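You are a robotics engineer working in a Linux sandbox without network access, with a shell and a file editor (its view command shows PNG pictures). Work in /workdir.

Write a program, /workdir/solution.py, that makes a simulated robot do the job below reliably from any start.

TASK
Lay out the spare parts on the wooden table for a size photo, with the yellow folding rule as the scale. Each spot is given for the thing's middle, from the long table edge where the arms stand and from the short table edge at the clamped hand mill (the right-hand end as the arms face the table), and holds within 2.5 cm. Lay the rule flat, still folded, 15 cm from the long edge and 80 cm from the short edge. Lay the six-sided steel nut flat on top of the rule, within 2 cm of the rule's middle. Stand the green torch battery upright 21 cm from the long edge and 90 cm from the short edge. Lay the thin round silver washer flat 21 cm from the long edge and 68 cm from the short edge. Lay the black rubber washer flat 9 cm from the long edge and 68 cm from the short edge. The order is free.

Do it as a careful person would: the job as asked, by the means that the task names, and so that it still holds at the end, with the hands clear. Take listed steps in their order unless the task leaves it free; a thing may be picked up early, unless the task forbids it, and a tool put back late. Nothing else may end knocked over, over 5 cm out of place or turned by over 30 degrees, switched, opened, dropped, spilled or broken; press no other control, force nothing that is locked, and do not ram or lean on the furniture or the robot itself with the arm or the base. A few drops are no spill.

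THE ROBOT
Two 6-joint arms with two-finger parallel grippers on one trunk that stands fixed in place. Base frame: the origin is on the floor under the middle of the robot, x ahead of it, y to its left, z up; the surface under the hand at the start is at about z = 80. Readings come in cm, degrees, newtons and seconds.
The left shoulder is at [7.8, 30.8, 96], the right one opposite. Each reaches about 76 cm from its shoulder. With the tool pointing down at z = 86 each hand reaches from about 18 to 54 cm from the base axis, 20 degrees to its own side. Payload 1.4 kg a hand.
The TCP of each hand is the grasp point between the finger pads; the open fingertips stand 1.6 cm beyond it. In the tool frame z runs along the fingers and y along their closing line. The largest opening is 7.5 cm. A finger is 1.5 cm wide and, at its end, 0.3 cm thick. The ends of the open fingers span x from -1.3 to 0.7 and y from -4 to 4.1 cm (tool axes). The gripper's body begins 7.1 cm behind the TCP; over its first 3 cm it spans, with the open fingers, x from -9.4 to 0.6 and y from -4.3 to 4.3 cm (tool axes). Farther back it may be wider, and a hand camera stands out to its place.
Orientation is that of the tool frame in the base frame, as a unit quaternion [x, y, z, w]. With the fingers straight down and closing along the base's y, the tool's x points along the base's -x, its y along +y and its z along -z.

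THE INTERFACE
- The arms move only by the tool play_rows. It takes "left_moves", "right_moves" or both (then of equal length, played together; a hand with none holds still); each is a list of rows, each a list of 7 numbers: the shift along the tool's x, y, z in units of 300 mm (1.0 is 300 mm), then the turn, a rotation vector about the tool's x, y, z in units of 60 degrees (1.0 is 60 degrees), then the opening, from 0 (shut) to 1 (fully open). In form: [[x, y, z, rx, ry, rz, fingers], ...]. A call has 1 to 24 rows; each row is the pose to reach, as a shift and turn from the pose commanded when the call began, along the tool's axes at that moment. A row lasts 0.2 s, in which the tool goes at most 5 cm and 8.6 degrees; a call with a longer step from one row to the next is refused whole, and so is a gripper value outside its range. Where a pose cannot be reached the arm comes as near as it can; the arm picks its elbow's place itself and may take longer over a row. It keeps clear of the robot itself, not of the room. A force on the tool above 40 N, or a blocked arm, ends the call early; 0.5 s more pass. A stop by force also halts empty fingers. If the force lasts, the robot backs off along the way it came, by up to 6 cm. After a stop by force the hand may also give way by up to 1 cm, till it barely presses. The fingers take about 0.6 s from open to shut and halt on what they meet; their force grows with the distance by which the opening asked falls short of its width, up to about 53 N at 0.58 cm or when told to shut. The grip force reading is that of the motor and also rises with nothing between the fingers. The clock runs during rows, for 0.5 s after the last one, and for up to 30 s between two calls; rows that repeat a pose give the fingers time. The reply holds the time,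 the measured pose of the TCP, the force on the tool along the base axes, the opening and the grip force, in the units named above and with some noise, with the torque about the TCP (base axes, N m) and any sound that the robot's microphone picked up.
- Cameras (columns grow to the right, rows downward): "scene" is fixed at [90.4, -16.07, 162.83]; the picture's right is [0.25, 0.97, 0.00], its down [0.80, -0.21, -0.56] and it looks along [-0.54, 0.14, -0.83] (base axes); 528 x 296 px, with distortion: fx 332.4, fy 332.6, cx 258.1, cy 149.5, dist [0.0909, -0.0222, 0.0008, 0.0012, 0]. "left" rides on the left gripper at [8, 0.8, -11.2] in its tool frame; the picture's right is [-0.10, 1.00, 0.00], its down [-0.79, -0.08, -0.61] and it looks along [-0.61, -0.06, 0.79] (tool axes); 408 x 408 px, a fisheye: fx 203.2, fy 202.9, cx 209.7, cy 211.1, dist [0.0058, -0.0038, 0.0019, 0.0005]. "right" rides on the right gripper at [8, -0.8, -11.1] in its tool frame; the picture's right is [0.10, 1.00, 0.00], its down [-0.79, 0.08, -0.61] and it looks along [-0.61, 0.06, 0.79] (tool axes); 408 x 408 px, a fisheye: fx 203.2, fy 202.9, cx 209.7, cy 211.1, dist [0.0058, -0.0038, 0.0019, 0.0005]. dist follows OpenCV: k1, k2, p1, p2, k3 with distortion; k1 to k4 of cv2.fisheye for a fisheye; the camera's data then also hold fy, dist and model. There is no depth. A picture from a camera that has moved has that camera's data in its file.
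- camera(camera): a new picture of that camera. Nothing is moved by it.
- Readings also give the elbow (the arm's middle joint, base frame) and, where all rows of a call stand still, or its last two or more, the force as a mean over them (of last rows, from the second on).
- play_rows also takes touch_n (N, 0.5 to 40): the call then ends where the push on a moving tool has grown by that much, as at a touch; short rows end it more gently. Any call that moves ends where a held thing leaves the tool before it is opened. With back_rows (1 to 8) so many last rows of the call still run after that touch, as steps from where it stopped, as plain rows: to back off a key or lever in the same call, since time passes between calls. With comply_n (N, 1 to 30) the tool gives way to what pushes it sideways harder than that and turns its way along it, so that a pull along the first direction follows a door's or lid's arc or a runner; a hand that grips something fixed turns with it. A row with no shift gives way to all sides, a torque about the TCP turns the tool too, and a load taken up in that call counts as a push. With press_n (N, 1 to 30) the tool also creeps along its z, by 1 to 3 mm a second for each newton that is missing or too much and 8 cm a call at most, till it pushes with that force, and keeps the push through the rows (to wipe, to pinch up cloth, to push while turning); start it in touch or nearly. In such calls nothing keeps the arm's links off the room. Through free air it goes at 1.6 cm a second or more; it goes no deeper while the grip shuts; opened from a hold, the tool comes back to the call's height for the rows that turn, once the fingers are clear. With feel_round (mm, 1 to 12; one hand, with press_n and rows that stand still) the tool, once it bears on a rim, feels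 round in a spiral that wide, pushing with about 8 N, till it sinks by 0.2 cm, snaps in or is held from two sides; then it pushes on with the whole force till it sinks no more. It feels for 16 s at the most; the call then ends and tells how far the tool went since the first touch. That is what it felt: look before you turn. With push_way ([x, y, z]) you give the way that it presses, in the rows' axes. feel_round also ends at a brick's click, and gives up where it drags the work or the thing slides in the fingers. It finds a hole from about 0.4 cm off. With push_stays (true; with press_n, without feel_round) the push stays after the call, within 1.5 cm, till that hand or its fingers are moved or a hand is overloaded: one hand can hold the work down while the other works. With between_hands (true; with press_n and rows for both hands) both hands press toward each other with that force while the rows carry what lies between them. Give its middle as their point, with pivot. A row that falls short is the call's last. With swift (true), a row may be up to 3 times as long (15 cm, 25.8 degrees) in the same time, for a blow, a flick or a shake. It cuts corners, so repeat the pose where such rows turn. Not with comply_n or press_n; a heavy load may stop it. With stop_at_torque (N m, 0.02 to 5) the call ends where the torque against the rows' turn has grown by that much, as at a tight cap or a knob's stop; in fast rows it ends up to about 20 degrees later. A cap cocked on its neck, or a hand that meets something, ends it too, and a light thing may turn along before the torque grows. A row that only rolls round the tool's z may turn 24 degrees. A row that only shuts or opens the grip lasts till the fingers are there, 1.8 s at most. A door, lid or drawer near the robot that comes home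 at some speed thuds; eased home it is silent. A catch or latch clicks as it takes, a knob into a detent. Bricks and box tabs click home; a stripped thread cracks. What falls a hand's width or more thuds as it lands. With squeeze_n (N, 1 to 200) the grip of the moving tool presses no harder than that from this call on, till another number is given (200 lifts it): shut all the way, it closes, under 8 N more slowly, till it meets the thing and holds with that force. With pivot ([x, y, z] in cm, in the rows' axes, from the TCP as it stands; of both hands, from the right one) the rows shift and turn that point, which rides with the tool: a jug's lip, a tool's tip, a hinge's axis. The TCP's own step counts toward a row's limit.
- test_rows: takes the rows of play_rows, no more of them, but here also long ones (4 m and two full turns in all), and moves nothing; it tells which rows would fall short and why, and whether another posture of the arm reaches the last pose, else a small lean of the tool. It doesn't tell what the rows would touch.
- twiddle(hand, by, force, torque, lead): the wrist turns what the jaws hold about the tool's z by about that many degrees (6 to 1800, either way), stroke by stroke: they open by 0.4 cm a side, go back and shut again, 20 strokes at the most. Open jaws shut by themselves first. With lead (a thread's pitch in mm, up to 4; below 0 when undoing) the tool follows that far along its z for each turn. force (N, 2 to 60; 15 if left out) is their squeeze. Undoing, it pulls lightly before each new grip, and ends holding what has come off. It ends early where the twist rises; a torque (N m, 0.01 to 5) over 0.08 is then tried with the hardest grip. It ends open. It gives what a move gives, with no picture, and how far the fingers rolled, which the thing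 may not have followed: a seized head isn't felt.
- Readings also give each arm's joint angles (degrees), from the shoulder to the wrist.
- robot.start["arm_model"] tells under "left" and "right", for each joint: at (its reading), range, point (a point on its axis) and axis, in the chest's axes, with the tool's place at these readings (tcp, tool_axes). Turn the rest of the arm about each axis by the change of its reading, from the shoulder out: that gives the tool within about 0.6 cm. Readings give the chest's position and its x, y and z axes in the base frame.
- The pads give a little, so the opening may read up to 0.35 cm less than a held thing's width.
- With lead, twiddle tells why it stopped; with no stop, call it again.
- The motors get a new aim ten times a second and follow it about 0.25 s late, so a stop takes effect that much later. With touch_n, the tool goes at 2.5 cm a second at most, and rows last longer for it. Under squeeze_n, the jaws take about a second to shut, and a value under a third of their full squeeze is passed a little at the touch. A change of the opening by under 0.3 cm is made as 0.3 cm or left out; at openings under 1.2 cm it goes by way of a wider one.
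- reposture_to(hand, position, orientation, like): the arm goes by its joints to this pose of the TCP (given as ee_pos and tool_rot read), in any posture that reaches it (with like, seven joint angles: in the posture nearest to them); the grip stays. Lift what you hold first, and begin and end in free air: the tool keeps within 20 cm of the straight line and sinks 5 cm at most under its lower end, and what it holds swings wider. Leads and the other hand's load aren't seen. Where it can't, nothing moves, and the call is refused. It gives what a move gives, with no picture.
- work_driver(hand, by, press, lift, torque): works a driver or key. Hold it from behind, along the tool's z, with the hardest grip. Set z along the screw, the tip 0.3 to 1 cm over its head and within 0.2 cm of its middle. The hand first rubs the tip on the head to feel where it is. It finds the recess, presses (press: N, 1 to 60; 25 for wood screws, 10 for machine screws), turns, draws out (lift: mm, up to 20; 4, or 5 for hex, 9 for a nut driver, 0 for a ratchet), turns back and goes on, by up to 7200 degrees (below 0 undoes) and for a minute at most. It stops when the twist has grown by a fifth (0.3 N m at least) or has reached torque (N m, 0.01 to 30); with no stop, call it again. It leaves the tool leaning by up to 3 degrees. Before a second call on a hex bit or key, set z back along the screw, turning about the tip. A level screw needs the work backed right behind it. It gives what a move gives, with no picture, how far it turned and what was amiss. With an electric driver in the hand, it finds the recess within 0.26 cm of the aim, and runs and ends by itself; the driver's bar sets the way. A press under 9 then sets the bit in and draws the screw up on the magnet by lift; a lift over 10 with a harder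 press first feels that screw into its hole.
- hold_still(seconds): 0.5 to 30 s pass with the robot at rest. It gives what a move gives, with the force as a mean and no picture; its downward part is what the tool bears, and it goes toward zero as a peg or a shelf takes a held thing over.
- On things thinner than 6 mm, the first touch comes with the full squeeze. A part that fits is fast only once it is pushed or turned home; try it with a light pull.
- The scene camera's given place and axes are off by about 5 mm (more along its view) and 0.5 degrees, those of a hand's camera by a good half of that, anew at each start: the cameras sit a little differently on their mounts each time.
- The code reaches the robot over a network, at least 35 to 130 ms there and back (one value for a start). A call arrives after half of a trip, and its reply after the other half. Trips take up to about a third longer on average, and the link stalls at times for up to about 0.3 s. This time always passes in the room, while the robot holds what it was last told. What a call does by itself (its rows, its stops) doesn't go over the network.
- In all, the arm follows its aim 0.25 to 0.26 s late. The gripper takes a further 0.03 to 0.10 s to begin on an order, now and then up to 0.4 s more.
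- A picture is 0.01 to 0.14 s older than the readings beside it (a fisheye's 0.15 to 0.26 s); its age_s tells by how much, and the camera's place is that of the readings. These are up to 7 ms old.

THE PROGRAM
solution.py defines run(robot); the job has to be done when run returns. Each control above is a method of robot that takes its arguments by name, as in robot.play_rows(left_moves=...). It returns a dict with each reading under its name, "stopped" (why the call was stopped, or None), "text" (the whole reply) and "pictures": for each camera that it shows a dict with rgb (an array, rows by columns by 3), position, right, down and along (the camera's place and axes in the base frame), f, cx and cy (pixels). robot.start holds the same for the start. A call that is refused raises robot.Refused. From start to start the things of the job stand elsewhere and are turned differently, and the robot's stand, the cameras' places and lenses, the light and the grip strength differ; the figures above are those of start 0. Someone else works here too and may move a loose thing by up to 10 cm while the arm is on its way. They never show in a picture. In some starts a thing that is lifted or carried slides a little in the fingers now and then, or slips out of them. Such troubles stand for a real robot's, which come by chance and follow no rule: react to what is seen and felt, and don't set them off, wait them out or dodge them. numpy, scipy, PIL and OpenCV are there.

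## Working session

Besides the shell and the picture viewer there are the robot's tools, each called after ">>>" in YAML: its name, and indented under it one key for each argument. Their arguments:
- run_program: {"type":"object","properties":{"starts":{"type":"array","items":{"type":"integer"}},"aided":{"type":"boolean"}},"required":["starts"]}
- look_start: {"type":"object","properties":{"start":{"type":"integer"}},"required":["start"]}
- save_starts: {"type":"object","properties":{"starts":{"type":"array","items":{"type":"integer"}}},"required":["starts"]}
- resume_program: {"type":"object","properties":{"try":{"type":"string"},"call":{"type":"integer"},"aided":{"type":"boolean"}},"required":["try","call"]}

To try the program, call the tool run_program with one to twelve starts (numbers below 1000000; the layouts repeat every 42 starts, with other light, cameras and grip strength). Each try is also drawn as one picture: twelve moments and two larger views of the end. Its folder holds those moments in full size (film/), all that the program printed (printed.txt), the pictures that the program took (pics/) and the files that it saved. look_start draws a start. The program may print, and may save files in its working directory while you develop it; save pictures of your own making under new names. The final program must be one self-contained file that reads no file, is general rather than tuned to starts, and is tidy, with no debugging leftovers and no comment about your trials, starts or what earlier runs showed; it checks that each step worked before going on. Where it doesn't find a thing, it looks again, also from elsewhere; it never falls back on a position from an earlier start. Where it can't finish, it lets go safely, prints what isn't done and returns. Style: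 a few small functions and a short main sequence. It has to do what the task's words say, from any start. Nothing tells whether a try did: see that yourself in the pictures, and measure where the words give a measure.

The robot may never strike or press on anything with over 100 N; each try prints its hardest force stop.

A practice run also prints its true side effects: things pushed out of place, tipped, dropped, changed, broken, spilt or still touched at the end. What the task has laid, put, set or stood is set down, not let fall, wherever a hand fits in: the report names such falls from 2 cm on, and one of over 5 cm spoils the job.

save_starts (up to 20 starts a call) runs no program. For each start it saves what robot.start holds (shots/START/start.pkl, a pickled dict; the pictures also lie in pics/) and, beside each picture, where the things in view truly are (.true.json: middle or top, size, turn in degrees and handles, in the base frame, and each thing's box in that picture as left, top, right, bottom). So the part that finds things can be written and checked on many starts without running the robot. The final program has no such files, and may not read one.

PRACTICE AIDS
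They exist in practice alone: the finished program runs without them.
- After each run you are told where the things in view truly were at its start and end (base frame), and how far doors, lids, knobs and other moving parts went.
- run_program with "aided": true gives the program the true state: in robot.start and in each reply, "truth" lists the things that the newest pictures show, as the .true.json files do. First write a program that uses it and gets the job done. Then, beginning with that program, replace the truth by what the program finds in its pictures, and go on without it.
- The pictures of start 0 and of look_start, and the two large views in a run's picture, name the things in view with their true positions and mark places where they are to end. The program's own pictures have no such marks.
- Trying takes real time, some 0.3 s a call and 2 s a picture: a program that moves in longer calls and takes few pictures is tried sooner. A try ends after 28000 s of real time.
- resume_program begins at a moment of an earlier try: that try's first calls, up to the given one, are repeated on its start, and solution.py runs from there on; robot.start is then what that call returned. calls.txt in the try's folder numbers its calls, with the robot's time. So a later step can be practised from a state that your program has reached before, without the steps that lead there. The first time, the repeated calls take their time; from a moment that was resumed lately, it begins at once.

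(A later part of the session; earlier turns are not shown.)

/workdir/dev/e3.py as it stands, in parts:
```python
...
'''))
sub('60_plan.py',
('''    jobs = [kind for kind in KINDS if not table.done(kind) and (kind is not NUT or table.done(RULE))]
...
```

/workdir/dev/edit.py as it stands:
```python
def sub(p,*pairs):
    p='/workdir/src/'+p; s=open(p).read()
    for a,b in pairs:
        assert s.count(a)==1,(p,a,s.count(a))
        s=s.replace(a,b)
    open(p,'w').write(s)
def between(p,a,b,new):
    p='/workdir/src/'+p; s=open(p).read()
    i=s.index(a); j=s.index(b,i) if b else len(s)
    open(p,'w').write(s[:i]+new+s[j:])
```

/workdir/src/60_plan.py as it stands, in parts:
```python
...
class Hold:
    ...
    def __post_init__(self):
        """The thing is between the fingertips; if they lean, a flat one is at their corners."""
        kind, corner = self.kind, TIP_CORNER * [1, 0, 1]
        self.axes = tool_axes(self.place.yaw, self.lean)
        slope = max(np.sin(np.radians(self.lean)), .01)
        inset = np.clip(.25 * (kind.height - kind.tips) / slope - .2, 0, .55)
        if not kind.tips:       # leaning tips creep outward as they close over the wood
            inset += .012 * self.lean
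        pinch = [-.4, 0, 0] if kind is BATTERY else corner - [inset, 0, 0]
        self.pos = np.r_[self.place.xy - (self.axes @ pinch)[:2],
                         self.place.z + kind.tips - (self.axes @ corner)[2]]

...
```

>>> run_program:
  starts: [85,87,89,44,53,96,98,103]
  aided: true

```text
start 85: the program ran to its end; ended at 278 s after 196 calls; force stops 0; side effects: none; picture: runs/032_start85/film.png
truly, at the start (base frame, cm): folding rule middle [45.0, 8.0, 80.1], turned 150.0 degrees; work table middle [72.5, -8.0, 40.0], turned 90.0 degrees; large nut middle [53.7, -16.7, 80.4], turned -41.0 degrees; torch battery middle [52.5, 29.4, 83.0], turned 42.0 degrees; steel washer middle [57.0, -35.1, 80.1], turned 51.0 degrees; tap washer middle [43.6, -36.8, 80.2], turned 108.0 degrees; last rule leg middle [45.0, 8.0, 81.5], turned to 0.0 degrees (shut 0.0, open 180.0); fourth rule leg middle [45.0, 8.0, 81.2], turned to 0.0 degrees (shut 0.0, open 180.0); striped table cloth middle [50.9, 59.8, 80.1], its own corners [[66.3, 51.7, 80.1], [66.1, 52.5, 80.3], [36.3, 52.2, 80.2], [36.2, 52.4, 80.1]], 54% lying open; third rule leg middle [45.0, 8.0, 80.8], turned to -0.0 degrees (shut 0.0, open 180.0); second rule leg middle [45.0, 8.0, 80.5], turned to -0.0 degrees (shut 0.0, open 180.0); yellow dishcloth middle [63.3, 28.9, 81.9], its own corners [[59.0, 18.9, 80.1], [66.6, 28.8, 80.1], [62.3, 38.8, 80.1], [68.2, 27.0, 83.5]], 37% lying open; flat bread roll middle [68.9, -14.3, 82.3]
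truly, at the end (base frame, cm): folding rule middle [45.3, -7.9, 80.1], turned 180.0 degrees; work table middle [72.5, -8.0, 40.0], turned 90.0 degrees; large nut middle [45.2, -8.0, 82.1], turned 31.0 degrees; torch battery middle [50.2, 2.6, 83.0], turned 11.0 degrees; steel washer middle [51.2, -19.7, 80.1], turned 84.0 degrees; tap washer middle [39.3, -19.8, 80.2], turned 129.0 degrees; last rule leg middle [45.3, -7.9, 81.5], turned to 0.0 degrees (shut 0.0, open 180.0); fourth rule leg middle [45.3, -7.9, 81.2], turned to 0.0 degrees (shut 0.0, open 180.0); third rule leg middle [45.3, -7.9, 80.8], turned to 0.0 degrees (shut 0.0, open 180.0); second rule leg middle [45.3, -7.9, 80.5], turned to 0.0 degrees (shut 0.0, open 180.0); yellow dishcloth middle [63.3, 28.9, 81.9], its own corners [[59.0, 18.9, 80.1], [66.6, 28.8, 80.1], [62.3, 38.8, 80.1], [68.2, 27.0, 83.5]], 37% lying open; striped table cloth middle [50.9, 59.8, 80.1], its own corners [[66.3, 51.7, 80.1], [66.1, 52.5, 80.3], [36.3, 52.2, 80.2], [36.2, 52.4, 80.1]], 54% lying open; half lime middle [67.0, -38.0, 80.9], turned 90.0 degrees; half lime middle [67.0, -43.0, 80.9], turned 90.0 degrees
truly, parts that move: last rule leg turns from 0 (shut) to 180 (open) degrees: 0 at the start, 0 to 0 on the way, 0 at the end; fourth rule leg turns from 0 (shut) to 180 (open) degrees: 0 at the start, 0 to 0 on the way, 0 at the end; third rule leg turns from 0 (shut) to 180 (open) degrees: -0 at the start, -0 to -0 on the way, 0 at the end; second rule leg turns from 0 (shut) to 180 (open) degrees: -0 at the start, -0 to -0 on the way, 0 at the end; citrus press ram slides from 0 (shut) to 47 (open) mm: 0 at the start, 0 to 0 on the way, 0 at the end
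All five things are in place.

start 87: the program ran to its end; ended at 305 s after 219 calls; force stops 0; side effects: none; picture: runs/032_start87/film.png
truly, at the start (base frame, cm): folding rule middle [50.0, 18.0, 80.1], turned 150.0 degrees; work table middle [77.5, 2.0, 40.0], turned 90.0 degrees; large nut middle [54.2, -26.0, 80.4], turned 15.0 degrees; torch battery middle [42.1, 38.5, 83.0], turned -163.0 degrees; steel washer middle [48.4, -29.6, 80.1], turned -55.0 degrees; tap washer middle [39.8, -19.8, 80.2], turned 80.0 degrees; last rule leg middle [50.0, 18.0, 81.5], turned to 0.0 degrees (shut 0.0, open 180.0); fourth rule leg middle [50.0, 18.0, 81.2], turned to 0.0 degrees (shut 0.0, open 180.0); third rule leg middle [50.0, 18.0, 80.8], turned to -0.0 degrees (shut 0.0, open 180.0); second rule leg middle [50.0, 18.0, 80.5], turned to -0.0 degrees (shut 0.0, open 180.0); striped table cloth middle [55.9, 69.8, 80.1], its own corners [[71.3, 61.7, 80.1], [71.1, 62.5, 80.3], [41.3, 62.2, 80.2], [41.2, 62.4, 80.1]], 54% lying open
truly, at the end (base frame, cm): folding rule middle [50.2, 2.2, 80.1], turned 165.0 degrees; work table middle [77.5, 2.0, 40.0], turned 90.0 degrees; large nut middle [50.3, 2.4, 82.1], turned 5.0 degrees; torch battery middle [55.2, 12.4, 83.0], turned 163.0 degrees; steel washer middle [57.1, -9.7, 80.1], turned -50.0 degrees; tap washer middle [44.4, -9.9, 80.2], turned 93.0 degrees; water jug middle [50.7, -65.9, 88.5], turned -70.0 degrees; last rule leg middle [50.3, 2.4, 81.5], turned to 1.0 degrees (shut 0.0, open 180.0); fourth rule leg middle [50.3, 2.3, 81.2], turned to 0.0 degrees (shut 0.0, open 180.0); third rule leg middle [50.3, 2.3, 80.8], turned to 0.6 degrees (shut 0.0, open 180.0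); second rule leg middle [50.2, 2.2, 80.5], turned to 0.0 degrees (shut 0.0, open 180.0); yellow dishcloth middle [68.3, 38.9, 81.9], its own corners [[64.0, 28.9, 80.1], [71.6, 38.8, 80.1], [67.3, 48.8, 80.1], [73.2, 37.0, 83.5]], 37% lying open
truly, parts that move: last rule leg turns from 0 (shut) to 180 (open) degrees: 0 at the start, 0 to 1 on the way, 1 at the end; fourth rule leg turns from 0 (shut) to 180 (open) degrees: 0 at the start, 0 to 0 on the way, 0 at the end; third rule leg turns from 0 (shut) to 180 (open) degrees: -0 at the start, -0 to 0.6 on the way, 0.6 at the end; second rule leg turns from 0 (shut) to 180 (open) degrees: -0 at the start, -0 to -0 on the way, 0 at the end
All five things are in place.

start 89: the program ran to its end; ended at 339 s after 248 calls; force stops 0; side effects: none; picture: runs/032_start89/film.png
truly, at the start (base frame, cm): folding rule middle [45.0, 18.0, 80.1], turned 150.0 degrees; work table middle [72.5, 2.0, 40.0], turned 90.0 degrees; large nut middle [57.8, -9.5, 80.4], turned 18.0 degrees; torch battery middle [52.3, 32.6, 83.0], turned 145.0 degrees; steel washer middle [33.8, -26.4, 80.1], turned 95.0 degrees; tap washer middle [36.5, -11.4, 80.2], turned -9.0 degrees; last rule leg middle [45.0, 18.0, 81.5], turned to 0.0 degrees (shut 0.0, open 180.0); fourth rule leg middle [45.0, 18.0, 81.2], turned to 0.0 degrees (shut 0.0, open 180.0); third rule leg middle [45.0, 18.0, 80.8], turned to -0.0 degrees (shut 0.0, open 180.0); second rule leg middle [45.0, 18.0, 80.5], turned to -0.0 degrees (shut 0.0, open 180.0); striped table cloth middle [50.9, 69.8, 80.1], its own corners [[66.3, 61.7, 80.1], [66.1, 62.5, 80.3], [36.3, 62.2, 80.2], [36.2, 62.4, 80.1]], 54% lying open; yellow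 dishcloth middle [63.3, 38.9, 81.9], its own corners [[59.0, 28.9, 80.1], [66.6, 38.8, 80.1], [62.3, 48.8, 80.1], [68.2, 37.0, 83.5]], 37% lying open
truly, at the end (base frame, cm): folding rule middle [45.4, 2.3, 80.1], turned -180.0 degrees; work table middle [72.5, 2.0, 40.0], turned 90.0 degrees; large nut middle [45.3, 2.4, 82.1], turned 11.0 degrees; torch battery middle [50.8, 12.5, 83.0], turned 120.0 degrees; steel washer middle [50.8, -9.9, 80.1], turned 96.0 degrees; tap washer middle [39.5, -9.5, 80.2], turned -4.0 degrees; water jug middle [45.7, -65.9, 88.5], turned -70.0 degrees; last rule leg middle [45.4, 2.3, 81.5], turned to 0.0 degrees (shut 0.0, open 180.0); yellow dishcloth middle [63.3, 38.9, 81.9], its own corners [[59.0, 28.9, 80.1], [66.6, 38.8, 80.1], [62.3, 48.8, 80.1], [68.2, 37.0, 83.5]], 37% lying open; fourth rule leg middle [45.4, 2.3, 81.2], turned to 0.1 degrees (shut 0.0, open 180.0); third rule leg middle [45.4, 2.3, 80.8], turned to 0.0 degrees (shut 0.0, open 180.0); second rule leg middle [45.4, 2.3, 80.5], turned to 0.0 degrees (shut 0.0, open 180.0); spoon middle [65.0, -45.0, 80.3], turned -170.0 degrees; half lime middle [67.0, -33.0, 80.9], turned 90.0 degrees; half lime middle [67.0, -28.0, 80.9], turned 90.0 degrees; teaspoon middle [65.0, 17.0, 80.3], turned 170.0 degrees
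truly, parts that move: last rule leg turns from 0 (shut) to 180 (open) degrees: 0 at the start, 0 to 0 on the way, 0 at the end; fourth rule leg turns from 0 (shut) to 180 (open) degrees: 0 at the start, 0 to 0.1 on the way, 0.1 at the end; third rule leg turns from 0 (shut) to 180 (open) degrees: -0 at the start, -0 to -0 on the way, 0 at the end; second rule leg turns from 0 (shut) to 180 (open) degrees: -0 at the start, -0 to -0 on the way, 0 at the end
All five things are in place.

start 44: the program ran to its end; ended at 252 s after 189 calls; force stops 0; side effects: none; picture: runs/032_start44/film.png
truly, at the start (base frame, cm): folding rule middle [50.0, 13.0, 80.1], turned 150.0 degrees; work table middle [77.5, -3.0, 40.0], turned 90.0 degrees; large nut middle [60.3, -15.5, 80.4], turned -100.0 degrees; torch battery middle [52.8, 25.0, 83.0], turned 85.0 degrees; steel washer middle [43.7, -13.0, 80.1], turned -73.0 degrees; tap washer middle [52.1, -10.2, 80.2], turned 94.0 degrees; striped table cloth middle [55.9, 64.8, 80.1], its own corners [[71.3, 56.7, 80.1], [71.1, 57.5, 80.3], [41.3, 57.2, 80.2], [41.2, 57.4, 80.1]], 54% lying open; last rule leg middle [50.0, 13.0, 81.5], turned to 0.0 degrees (shut 0.0, open 180.0); fourth rule leg middle [50.0, 13.0, 81.2], turned to 0.0 degrees (shut 0.0, open 180.0); third rule leg middle [50.0, 13.0, 80.8], turned to -0.0 degrees (shut 0.0, open 180.0); second rule leg middle [50.0, 13.0, 80.5], turned to -0.0 degrees (shut 0.0, open 180.0)
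truly, at the end (base frame, cm): folding rule middle [49.9, -3.0, 80.1], turned -180.0 degrees; work table middle [77.5, -3.0, 40.0], turned 90.0 degrees; large nut middle [50.0, -2.9, 82.1], turned -88.0 degrees; torch battery middle [55.1, 7.4, 83.0], turned 66.0 degrees; steel washer middle [56.2, -14.8, 80.1], turned -90.0 degrees; tap washer middle [44.1, -14.9, 80.2], turned 91.0 degrees; last rule leg middle [49.9, -3.0, 81.5], turned to 0.0 degrees (shut 0.0, open 180.0); fourth rule leg middle [49.9, -3.0, 81.2], turned to 0.0 degrees (shut 0.0, open 180.0); third rule leg middle [49.9, -2.9, 80.8], turned to 0.1 degrees (shut 0.0, open 180.0); second rule leg middle [49.9, -3.0, 80.5], turned to 0.0 degrees (shut 0.0, open 180.0); yellow dishcloth middle [68.3, 33.9, 81.9], its own corners [[64.0, 23.9, 80.1], [71.6, 33.8, 80.1], [67.3, 43.8, 80.1], [73.2, 32.0, 83.5]], 37% lying open; water jug middle [50.7, -70.9, 88.5], turned -70.0 degrees
truly, parts that move: last rule leg turns from 0 (shut) to 180 (open) degrees: 0 at the start, 0 to 0 on the way, 0 at the end; fourth rule leg turns from 0 (shut) to 180 (open) degrees: 0 at the start, 0 to 0 on the way, 0 at the end; third rule leg turns from 0 (shut) to 180 (open) degrees: -0 at the start, -0 to 0.1 on the way, 0.1 at the end; second rule leg turns from 0 (shut) to 180 (open) degrees: -0 at the start, -0 to -0 on the way, 0 at the end
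All five things are in place.

start 53: the program ran to its end; ended at 268 s after 190 calls; force stops 0; side effects: none; picture: runs/032_start53/film.png
truly, at the start (base frame, cm): folding rule middle [55.0, 13.0, 80.1], turned 150.0 degrees; work table middle [82.5, -3.0, 40.0], turned 90.0 degrees; large nut middle [55.4, -27.8, 80.4], turned 33.0 degrees; torch battery middle [47.0, 27.4, 83.0], turned 176.0 degrees; steel washer middle [55.2, -20.8, 80.1], turned 123.0 degrees; tap washer middle [45.5, -11.3, 80.2], turned 120.0 degrees; last rule leg middle [55.0, 13.0, 81.5], turned to 0.0 degrees (shut 0.0, open 180.0); fourth rule leg middle [55.0, 13.0, 81.2], turned to 0.0 degrees (shut 0.0, open 180.0); third rule leg middle [55.0, 13.0, 80.8], turned to -0.0 degrees (shut 0.0, open 180.0); second rule leg middle [55.0, 13.0, 80.5], turned to -0.0 degrees (shut 0.0, open 180.0); striped table cloth middle [60.9, 64.8, 80.1], its own corners [[76.3, 56.7, 80.1], [76.1, 57.5, 80.3], [46.3, 57.2, 80.2], [46.2, 57.4, 80.1]], 54% lying open
truly, at the end (base frame, cm): folding rule middle [54.8, -3.1, 80.1], turned 172.0 degrees; work table middle [82.5, -3.0, 40.0], turned 90.0 degrees; large nut middle [54.9, -2.9, 82.1], turned 23.0 degrees; torch battery middle [60.0, 7.2, 83.0], turned 157.0 degrees; steel washer middle [61.1, -14.9, 80.1], turned 126.0 degrees; tap washer middle [48.8, -15.0, 80.2], turned 144.0 degrees; last rule leg middle [54.8, -3.1, 81.5], turned to 0.1 degrees (shut 0.0, open 180.0); fourth rule leg middle [54.8, -3.1, 81.2], turned to 0.0 degrees (shut 0.0, open 180.0)
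truly, parts that move: last rule leg turns from 0 (shut) to 180 (open) degrees: 0 at the start, 0 to 0.1 on the way, 0.1 at the end; fourth rule leg turns from 0 (shut) to 180 (open) degrees: 0 at the start, 0 to 0 on the way, 0 at the end; third rule leg turns from 0 (shut) to 180 (open) degrees: -0 at the start, -0 to 0.1 on the way, 0.1 at the end; second rule leg turns from 0 (shut) to 180 (open) degrees: -0 at the start, -0 to -0 on the way, -0 at the end
All five things are in place.

start 96: the program ran to its end; ended at 256 s after 183 calls; force stops 0; side effects: none; picture: runs/032_start96/film.png
truly, at the start (base frame, cm): folding rule middle [55.0, 13.0, 80.1], turned 150.0 degrees; work table middle [82.5, -3.0, 40.0], turned 90.0 degrees; large nut middle [64.6, -22.0, 80.4], turned -82.0 degrees; torch battery middle [45.8, 30.8, 83.0], turned 130.0 degrees; steel washer middle [45.2, -29.8, 80.1], turned 175.0 degrees; tap washer middle [58.1, -19.2, 80.2], turned -75.0 degrees; last rule leg middle [55.0, 13.0, 81.5], turned to 0.0 degrees (shut 0.0, open 180.0); fourth rule leg middle [55.0, 13.0, 81.2], turned to 0.0 degrees (shut 0.0, open 180.0); third rule leg middle [55.0, 13.0, 80.8], turned to -0.0 degrees (shut 0.0, open 180.0); second rule leg middle [55.0, 13.0, 80.5], turned to -0.0 degrees (shut 0.0, open 180.0); striped table cloth middle [60.9, 64.8, 80.1], its own corners [[76.3, 56.7, 80.1], [76.1, 57.5, 80.3], [46.3, 57.2, 80.2], [46.2, 57.4, 80.1]], 54% lying open
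truly, at the end (base frame, cm): folding rule middle [54.7, -2.8, 80.1], turned 158.0 degrees; work table middle [82.5, -3.0, 40.0], turned 90.0 degrees; large nut middle [54.8, -3.0, 82.1], turned -109.0 degrees; torch battery middle [60.1, 7.3, 83.0], turned 106.0 degrees; steel washer middle [61.4, -15.0, 80.1], turned -165.0 degrees; tap washer middle [49.2, -14.9, 80.2], turned -68.0 degrees
truly, parts that move: last rule leg turns from 0 (shut) to 180 (open) degrees: 0 at the start, 0 to 0 on the way, 0 at the end; fourth rule leg turns from 0 (shut) to 180 (open) degrees: 0 at the start, 0 to 0 on the way, 0 at the end; third rule leg turns from 0 (shut) to 180 (open) degrees: -0 at the start, -0 to -0 on the way, 0 at the end; second rule leg turns from 0 (shut) to 180 (open) degrees: -0 at the start, -0 to -0 on the way, 0 at the end
All five things are in place.

start 98: the program ran to its end; ended at 268 s after 193 calls; force stops 0; side effects: none; picture: runs/032_start98/film.png
truly, at the start (base frame, cm): folding rule middle [55.0, 13.0, 80.1], turned 150.0 degrees; work table middle [82.5, -3.0, 40.0], turned 90.0 degrees; large nut middle [49.9, -9.7, 80.4], turned -50.0 degrees; torch battery middle [48.0, 31.9, 83.0], turned 54.0 degrees; steel washer middle [46.8, -34.5, 80.1], turned -109.0 degrees; tap washer middle [59.3, -23.7, 80.2], turned -122.0 degrees; striped table cloth middle [60.9, 64.8, 80.1], its own corners [[76.3, 56.7, 80.1], [76.1, 57.5, 80.3], [46.3, 57.2, 80.2], [46.2, 57.4, 80.1]], 54% lying open; last rule leg middle [55.0, 13.0, 81.5], turned to 0.0 degrees (shut 0.0, open 180.0)
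truly, at the end (base frame, cm): folding rule middle [55.1, -3.0, 80.1], turned 172.0 degrees; work table middle [82.5, -3.0, 40.0], turned 90.0 degrees; large nut middle [55.2, -2.9, 82.1], turned -91.0 degrees; torch battery middle [60.4, 7.3, 83.0], turned 49.0 degrees; steel washer middle [61.5, -14.9, 80.1], turned -92.0 degrees; tap washer middle [48.9, -15.0, 80.2], turned -110.0 degrees; last rule leg middle [55.1, -3.0, 81.5], turned to 0.1 degrees (shut 0.0, open 180.0); fourth rule leg middle [55.1, -3.0, 81.2], turned to 0.0 degrees (shut 0.0, open 180.0); third rule leg middle [55.1, -3.0, 80.8], turned to 0.1 degrees (shut 0.0, open 180.0)
truly, parts that move: last rule leg turns from 0 (shut) to 180 (open) degrees: 0 at the start, 0 to 0.1 on the way, 0.1 at the end; fourth rule leg turns from 0 (shut) to 180 (open) degrees: 0 at the start, 0 to 0 on the way, 0 at the end; third rule leg turns from 0 (shut) to 180 (open) degrees: -0 at the start, -0 to 0.1 on the way, 0.1 at the end; second rule leg turns from 0 (shut) to 180 (open) degrees: -0 at the start, -0 to -0 on the way, 0 at the end
All five things are in place.

start 103: the program ran to its end; ended at 245 s after 177 calls; force stops 0; side effects: none; picture: runs/032_start103/film.png
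truly, at the start (base frame, cm): folding rule middle [50.0, 13.0, 80.1], turned 150.0 degrees; work table middle [77.5, -3.0, 40.0], turned 90.0 degrees; large nut middle [62.0, -14.9, 80.4], turned 10.0 degrees; torch battery middle [41.2, 32.3, 83.0], turned -140.0 degrees; steel washer middle [52.2, -33.7, 80.1], turned 138.0 degrees; tap washer middle [46.4, -18.7, 80.2], turned -117.0 degrees; last rule leg middle [50.0, 13.0, 81.5], turned to 0.0 degrees (shut 0.0, open 180.0); fourth rule leg middle [50.0, 13.0, 81.2], turned to 0.0 degrees (shut 0.0, open 180.0); striped table cloth middle [55.9, 64.8, 80.1], its own corners [[71.3, 56.7, 80.1], [71.1, 57.5, 80.3], [41.3, 57.2, 80.2], [41.2, 57.4, 80.1]], 54% lying open; third rule leg middle [50.0, 13.0, 80.8], turned to -0.0 degrees (shut 0.0, open 180.0); second rule leg middle [50.0, 13.0, 80.5], turned to -0.0 degrees (shut 0.0, open 180.0)
truly, at the end (base frame, cm): folding rule middle [50.3, -2.9, 80.1], turned 172.0 degrees; work table middle [77.5, -3.0, 40.0], turned 90.0 degrees; large nut middle [50.2, -2.9, 82.1], turned -28.0 degrees; torch battery middle [55.2, 7.6, 83.0], turned -169.0 degrees; steel washer middle [56.0, -15.0, 80.1], turned 161.0 degrees; tap washer middle [44.4, -14.9, 80.2], turned -112.0 degrees; last rule leg middle [50.3, -2.9, 81.5], turned to 0.0 degrees (shut 0.0, open 180.0); fourth rule leg middle [50.3, -2.9, 81.2], turned to 0.0 degrees (shut 0.0, open 180.0); third rule leg middle [50.3, -2.9, 80.8], turned to 0.0 degrees (shut 0.0, open 180.0); second rule leg middle [50.3, -2.9, 80.5], turned to 0.0 degrees (shut 0.0, open 180.0); yellow dishcloth middle [68.3, 33.9, 81.9], its own corners [[64.0, 23.9, 80.1], [71.6, 33.8, 80.1], [67.3, 43.8, 80.1], [73.2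, 32.0, 83.5]], 37% lying open; water jug middle [50.7, -70.9, 88.5], turned -70.0 degrees
truly, parts that move: last rule leg turns from 0 (shut) to 180 (open) degrees: 0 at the start, 0 to 0 on the way, 0 at the end; fourth rule leg turns from 0 (shut) to 180 (open) degrees: 0 at the start, 0 to 0 on the way, 0 at the end; third rule leg turns from 0 (shut) to 180 (open) degrees: -0 at the start, -0 to 0.1 on the way, 0 at the end; second rule leg turns from 0 (shut) to 180 (open) degrees: -0 at the start, -0 to 0.1 on the way, 0 at the end
All five things are in place.
```

```bash
cd /workdir/dev; python3 events.py 032; python3 t_aim.py 032; python3 t_pinch.py silver 032; python3 t_pinch.py rubber 032; grep -c SEARCH ../runs/032_*/notes.txt; grep -A45 "TRANSFER.*silver" ../runs/032_start89/notes.txt | cut -c1-200 | grep -v "carried" | head -70
```

```text
032_start44 190 OK  [0.1 1.  0.3 0.1 0.1] fan 0.1 | 94:moved large nut [ 2.7 -4.4  0. ] tilt 0
032_start53 191 OK  [0.2 1.  0.1 0.2 0.2] fan 0.1 | 44:moved tap washer [ 4.7 -6.8  0. ] tilt 0 | 116:slide folding rule [-0.   0.9  0.4] tilt 1 open 1.57
032_start85 197 OK  [0.3 1.  0.4 0.4 0.1] fan 0.0 | 
032_start87 220 OK  [0.3 0.9 1.1 0.4 0.2] fan 1.0 | 76:STOP  the held thing left the too | 76:MISS steel washer | 97:slide steel washer [ 0.3 -0.7  0.2] tilt 2 open 2.23 | 159:slide torch battery [ 0.1 -0.8  0. ] tilt 1 open 3.09 | 169:moved large nut [-2.4 -0.9  0. ] tilt 0 | 170:moved large nut [-5.8 -2.2  0. ] tilt 0 | 195:slide large nut [-0.2 -0.9  0.3] tilt 1 open 1.62
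032_start89 249 OK  [0.5 0.5 0.2 0.7 0.1] fan 0.1 | 77:slide steel washer [0.6 0.  1.6] tilt 0 open 0.93 | 97:STOP  the held thing left the too | 97:slide steel washer [ 2.  -1.   1.5] tilt 0 open 0.1 | 123:STOP  the held thing left the too | 123:slide steel washer [ 1.7 -0.6  1.5] tilt 0 open 0.9
032_start96 184 OK  [0.4 0.9 0.4 0.2 0.2] fan 0.0 | 
032_start98 194 OK  [0.1 0.7 0.5 0.1 0.1] fan 0.1 | 109:slide folding rule [-0.   1.   0.6] tilt 1 open 1.57 | 120:moved torch battery [-2.7 -5.4  0. ] tilt 0 | 145:slide torch battery [0.6 0.8 0.3] tilt 1 open 3.08
032_start103 178 OK  [0.3 1.  0.  0.4 0.1] fan 0.0 | 
lean run call | aim out, aim z | first aim out, z | second press moved | slide | thing moved | opening
9 032_start89 75 0.08 -1.26 0.11 -0.01 -0.19 0.13 0.11 2.17 [-0. -0. 11.]
10 032_start89 120 -0.13 -1.55 0.07 -0.19 -0.24 0.17 -0.01 2.2 [-2.  0.  7.]
10 032_start89 146 -0.1 -1.72 -0.06 -0.42 -0.04 0.3 -0.03 2.2 [ 1. -0.  5.]
11 032_start89 92 0.0 -1.25 0.03 -0.01 -0.25 0.96 0.72 2.2 [-0. -0. 10.]
14 032_start85 171 -0.01 -1.61 0.01 -0.36 -0.19 0.51 0.11 2.21 [-4.  0.  5.]
15 032_start103 75 -0.19 -1.64 -0.17 -0.39 -0.09 0.28 0.1 2.2 [1. 0. 6.]
17 032_start44 114 -0.21 -1.5 -0.2 -0.26 -0.16 0.21 -0.09 2.22 [-0.  0.  7.]
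18 032_start87 76 0.01 -1.3 0.04 -0.06 -0.19 0.23 0.1 0.0 [2. 1. 7.]
20 032_start87 92 -0.23 -1.29 -0.2 -0.05 -0.14 0.7 0.5 2.18 [-1.  1.  7.]
27 032_start96 76 -0.22 -1.53 -0.2 -0.29 -0.11 0.6 0.3 2.21 [-4.  0. 10.]
28 032_start98 76 -0.12 -1.51 -0.09 -0.27 -0.18 0.73 0.3 2.2 [-4.  2. 10.]
29 032_start53 86 -0.14 -1.63 -0.16 -0.42 -0.01 0.44 0.12 2.2 [-4. -1.  6.]
12 032_start89 111 41 -2 -0.3 -0.14 0.17 0.06 2.23 
12 032_start89 137 47 -2 -0.29 0.01 0.31 0.14 2.2 
12 032_start89 64 26 -3 -0.56 -0.41 0.15 -0.05 2.1 
12 032_start89 83 26 -2 -0.49 0.75 1.24 -0.05 2.23 
16 032_start103 64 45 0 -0.23 0.02 0.25 0.09 2.24 
16 032_start44 104 40 -2 -0.23 -0.02 0.21 0.02 2.22 
16 032_start85 160 50 -1 -0.36 0.12 0.48 -0.02 2.24 
16 032_start87 65 41 -1 -0.45 -0.23 0.22 -0.18 0.0 MISS
16 032_start87 83 41 -1 -0.23 0.58 0.81 -0.2 2.23 
28 032_start53 75 48 -2 -0.27 0.22 0.48 0.05 2.23 
28 032_start96 65 38 -1 -0.27 0.3 0.57 0.08 2.24 
28 032_start98 65 39 -1 -0.37 0.33 0.7 0.03 2.23 
0 032_start103 41 41 -2 -0.28 -0.16 0.13 0.07 1.72 
0 032_start53 53 44 -31 -0.2 -0.12 0.08 0.1 1.71 
0 032_start85 41 36 0 -0.04 0.04 0.08 0.02 1.67 
0 032_start87 41 34 -2 -0.43 -0.27 0.17 -0.08 1.69 
0 032_start89 41 35 -3 -0.21 -0.11 0.09 0.13 1.65 
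8 032_start44 127 49 -2 -0.13 -0.02 0.11 0.05 1.66 
20 032_start96 41 52 -1 -0.1 0.03 0.13 0.05 1.7 
20 032_start98 41 52 -1 -0.18 0.23 0.4 0.12 1.72 
../runs/032_start103/notes.txt:0
../runs/032_start44/notes.txt:1
../runs/032_start53/notes.txt:1
../runs/032_start85/notes.txt:0
../runs/032_start87/notes.txt:2
../runs/032_start89/notes.txt:2
../runs/032_start96/notes.txt:0
../runs/032_start98/notes.txt:1
TRANSFER 64 silver washer right take [ 33.88 -26.34] 7 lean 12 9.0 put [51.32 -9.61] 24 2.6
confirm 68 silver washer [(array([ 33.81, -26.34]), 0, 2.0, 0.0)] [2.39 3.37 3.41 2.18 2.03 4.02 4.11 0.22]
confirm 71 silver washer [(array([ 33.78, -26.31]), 0, 1.84, 0.0)] [ 1.24  2.32  2.84  1.76  2.46  2.26 -2.14  0.77]
  lower 1.2 [ 0.11 -0.02  1.16] 
  lower 0.45 [-0.39 -0.07  0.27] 
  lower -0.8 [-0.55 -0.11 -0.05] 
  gripped 2.1 [-0.42  0.06 -0.04]
  lifted 1.5 4 0.93 
  let go [-17.66 -16.62   1.66]
confirm 82 silver washer [(array([ 33.88, -26.19]), 0, 2.0, 0.0)] [2.34 3.36 3.67 1.86 2.05 3.95 3.24 0.16]
TRANSFER 83 silver washer right take [ 33.88 -26.19] 8 lean 12 9.0 put [51.32 -9.61] 24 2.6
confirm 85 silver washer [(array([ 33.91, -26.13]), 0, 2.0, 0.0)] [2.43 3.43 3.57 2.18 1.9  4.19 4.25 0.25]
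confirm 88 silver washer [(array([ 33.87, -26.1 ]), 0, 1.98, 0.0)] [ 1.38  2.35  3.16  1.99  2.5   2.38 -2.21  0.63]
  lower 1.2 [-0.14  0.    1.23] 
  lower 0.45 [-0.24  0.02  0.25] 
  lower -0.8 [-0.48 -0.11 -0.05] 
  gripped 2.23 [ 0.74  0.1  -0.03]
  lifted 1.5 4 2.23 
  let go [-4.15 -4.14  1.66]
confirm 102 silver washer [(array([ 46.62, -14.33]), 0, -0.12, 0.0)] [-0.65  0.24  2.32 -0.72  1.93  0.14 -2.29  0.91]
SEARCH silver washer [ 47.19 -13.73]
  pick silver washer [(16.0, 1, 46.0, -15.0), (-2.9, 1, 62.0, -0.0), (-4.1, 1, 65.0, -11.0)]
  found Place(xy=array([ 46.16, -15.12]), yaw=0.0, z=80.0, score=np.float32(1.022991), spread=0.0) 2
TRANSFER 111 silver washer right take [ 46.16 -15.12] 20 lean 12 4.0 put [51.32 -9.61] 24 2.6
confirm 113 silver washer [(array([ 46.13, -15.09]), 0, 1.74, 0.0)] [ 2.88  4.21  4.18  2.59  1.14  4.58  4.89 -0.22]
confirm 116 silver washer [(array([ 46.09, -14.86]), 0, 2.0, 0.0)] [ 1.56  2.34  3.02  1.76  2.11  2.69 -2.91  0.93]
  lower 1.2 [-0.05 -0.06  1.16] 
  lower 0.45 [-0.05 -0.06  0.41] 
  lower -0.8 [-0.28 -0.12  0.06] 
  gripped 2.23 [-0.19  0.12  0.03]
  lifted 1.5 1 2.23 
  let go [ 0.04 -0.21  1.74]
confirm 128 silver washer [(array([ 51.29, -10.38]), 0, -0.84, 0.0)] [-0.12  2.49  1.74  1.31  2.23 -0.84 -1.9  -0.8 ]
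SEARCH silver washer [51.39 -9.78]
  pick silver washer [(10.0, 1, 51.0, -11.0), (-1.0, 1, 70.0, -28.0), (-1.0, 1, 68.0, -30.0)]
  found Place(xy=array([ 50.52, -10.92]), yaw=0.0, z=80.0, score=np.float32(0.6600753), spread=0.0) 2
TRANSFER 137 silver washer right take [ 50.52 -10.92] 23 lean 12 3.3 put [51.32 -9.61] 24 2.6
confirm 139 silver washer [(array([ 50.52, -10.89]), 0, 1.79, 0.0)] [ 2.83  4.28  3.79  2.53  1.19  4.35  4.78 -0.03]
confirm 142 silver washer [(array([ 50.42, -10.72]), 0, 2.0, 0.0)] [ 1.44  2.36  2.72  2.03  2.2   2.46 -2.81  1.06]
  lower 1.2 [ 0.06 -0.06  1.35] 
  lower 0.45 [-0.22 -0.13  0.29] 
  lower -0.8 [-0.25 -0.16  0.14] 
  gripped 2.2 [-0.04  0.13  0.13]
  lifted 1.5 1 2.2 
  lower 1.2 [0.16 0.03 1.39] 
  lower 0.45 [ 0.03 -0.1   0.65] 
  lower 0 [-0.22 -0.12  0.06] 
  let go [-0.32 -0.18  0.13]
confirm 157 silver washer [(array([51.15, -9.68]), 0, 2.0, 0.0)] [2.37 3.47 3.79 1.65 1.61 3.65 0.64 0.53]
TRANSFER 158 folding rule left take [45.16 18.19] -30 lean 4 9.0 put [45.32  2.39] 0 7.0
confirm 164 folding rule [(array([44.87, 18.28]), 150, 2.26, 0.0)] 
confirm 167 folding rule [(array([44.82, 18.23]), 150, 2.47, 0.0)] 
  lower 1.2 [-0.14  0.17  1.23] 
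  lower 0.45 [0.   0.12 0.48] 
  lower -0.8 [-0.06  0.17  0.12] 
  gripped 1.55 [-0.08 -0.01  0.1 ]
  lifted 2.4 2 1.55 
  lower 1.2 [-0.18  0.22  0.96] 
  lower 0.45 [-0.08  0.09  0.61] 
  lower 0 [0.01 0.13 0.16] 
  let go [0.06 0.12 0.19]
confirm 183 folding rule [(array([45.45,  2.37]), 180, 2.23, 0.0)] 
TRANSFER 184 battery left take [52.86 33.09] 4 lean 10 9.0 put [51.32 12.39] -21 4.6
confirm 187 battery [(array([52.73, 33.07]), 0, 1.21, 0.0)] 
confirm 190 battery [(array([52.73, 32.9 ]), 0, 1.98, 0.0)] 
  lower 1.2 [-0.    0.09  1.15] 
  lower 0.45 [-0.12  0.1   0.33] 
  lower 0 [-0.04  0.08 -0.2 ] 
  gripped 3.12 [-0.05  0.14 -0.29]
  lifted 1.5 3 3.12 
```

```bash
cd /workdir/dev; python3 - <<'E'
from edit import *
sub('60_plan.py',('''        if not kind.tips:       # leaning tips creep outward as they close over the wood
            inset += .012 * self.lean
''',''))
E
sh build.sh; python3 -m py_compile ../solution.py && echo ok
```

```text
ok
```

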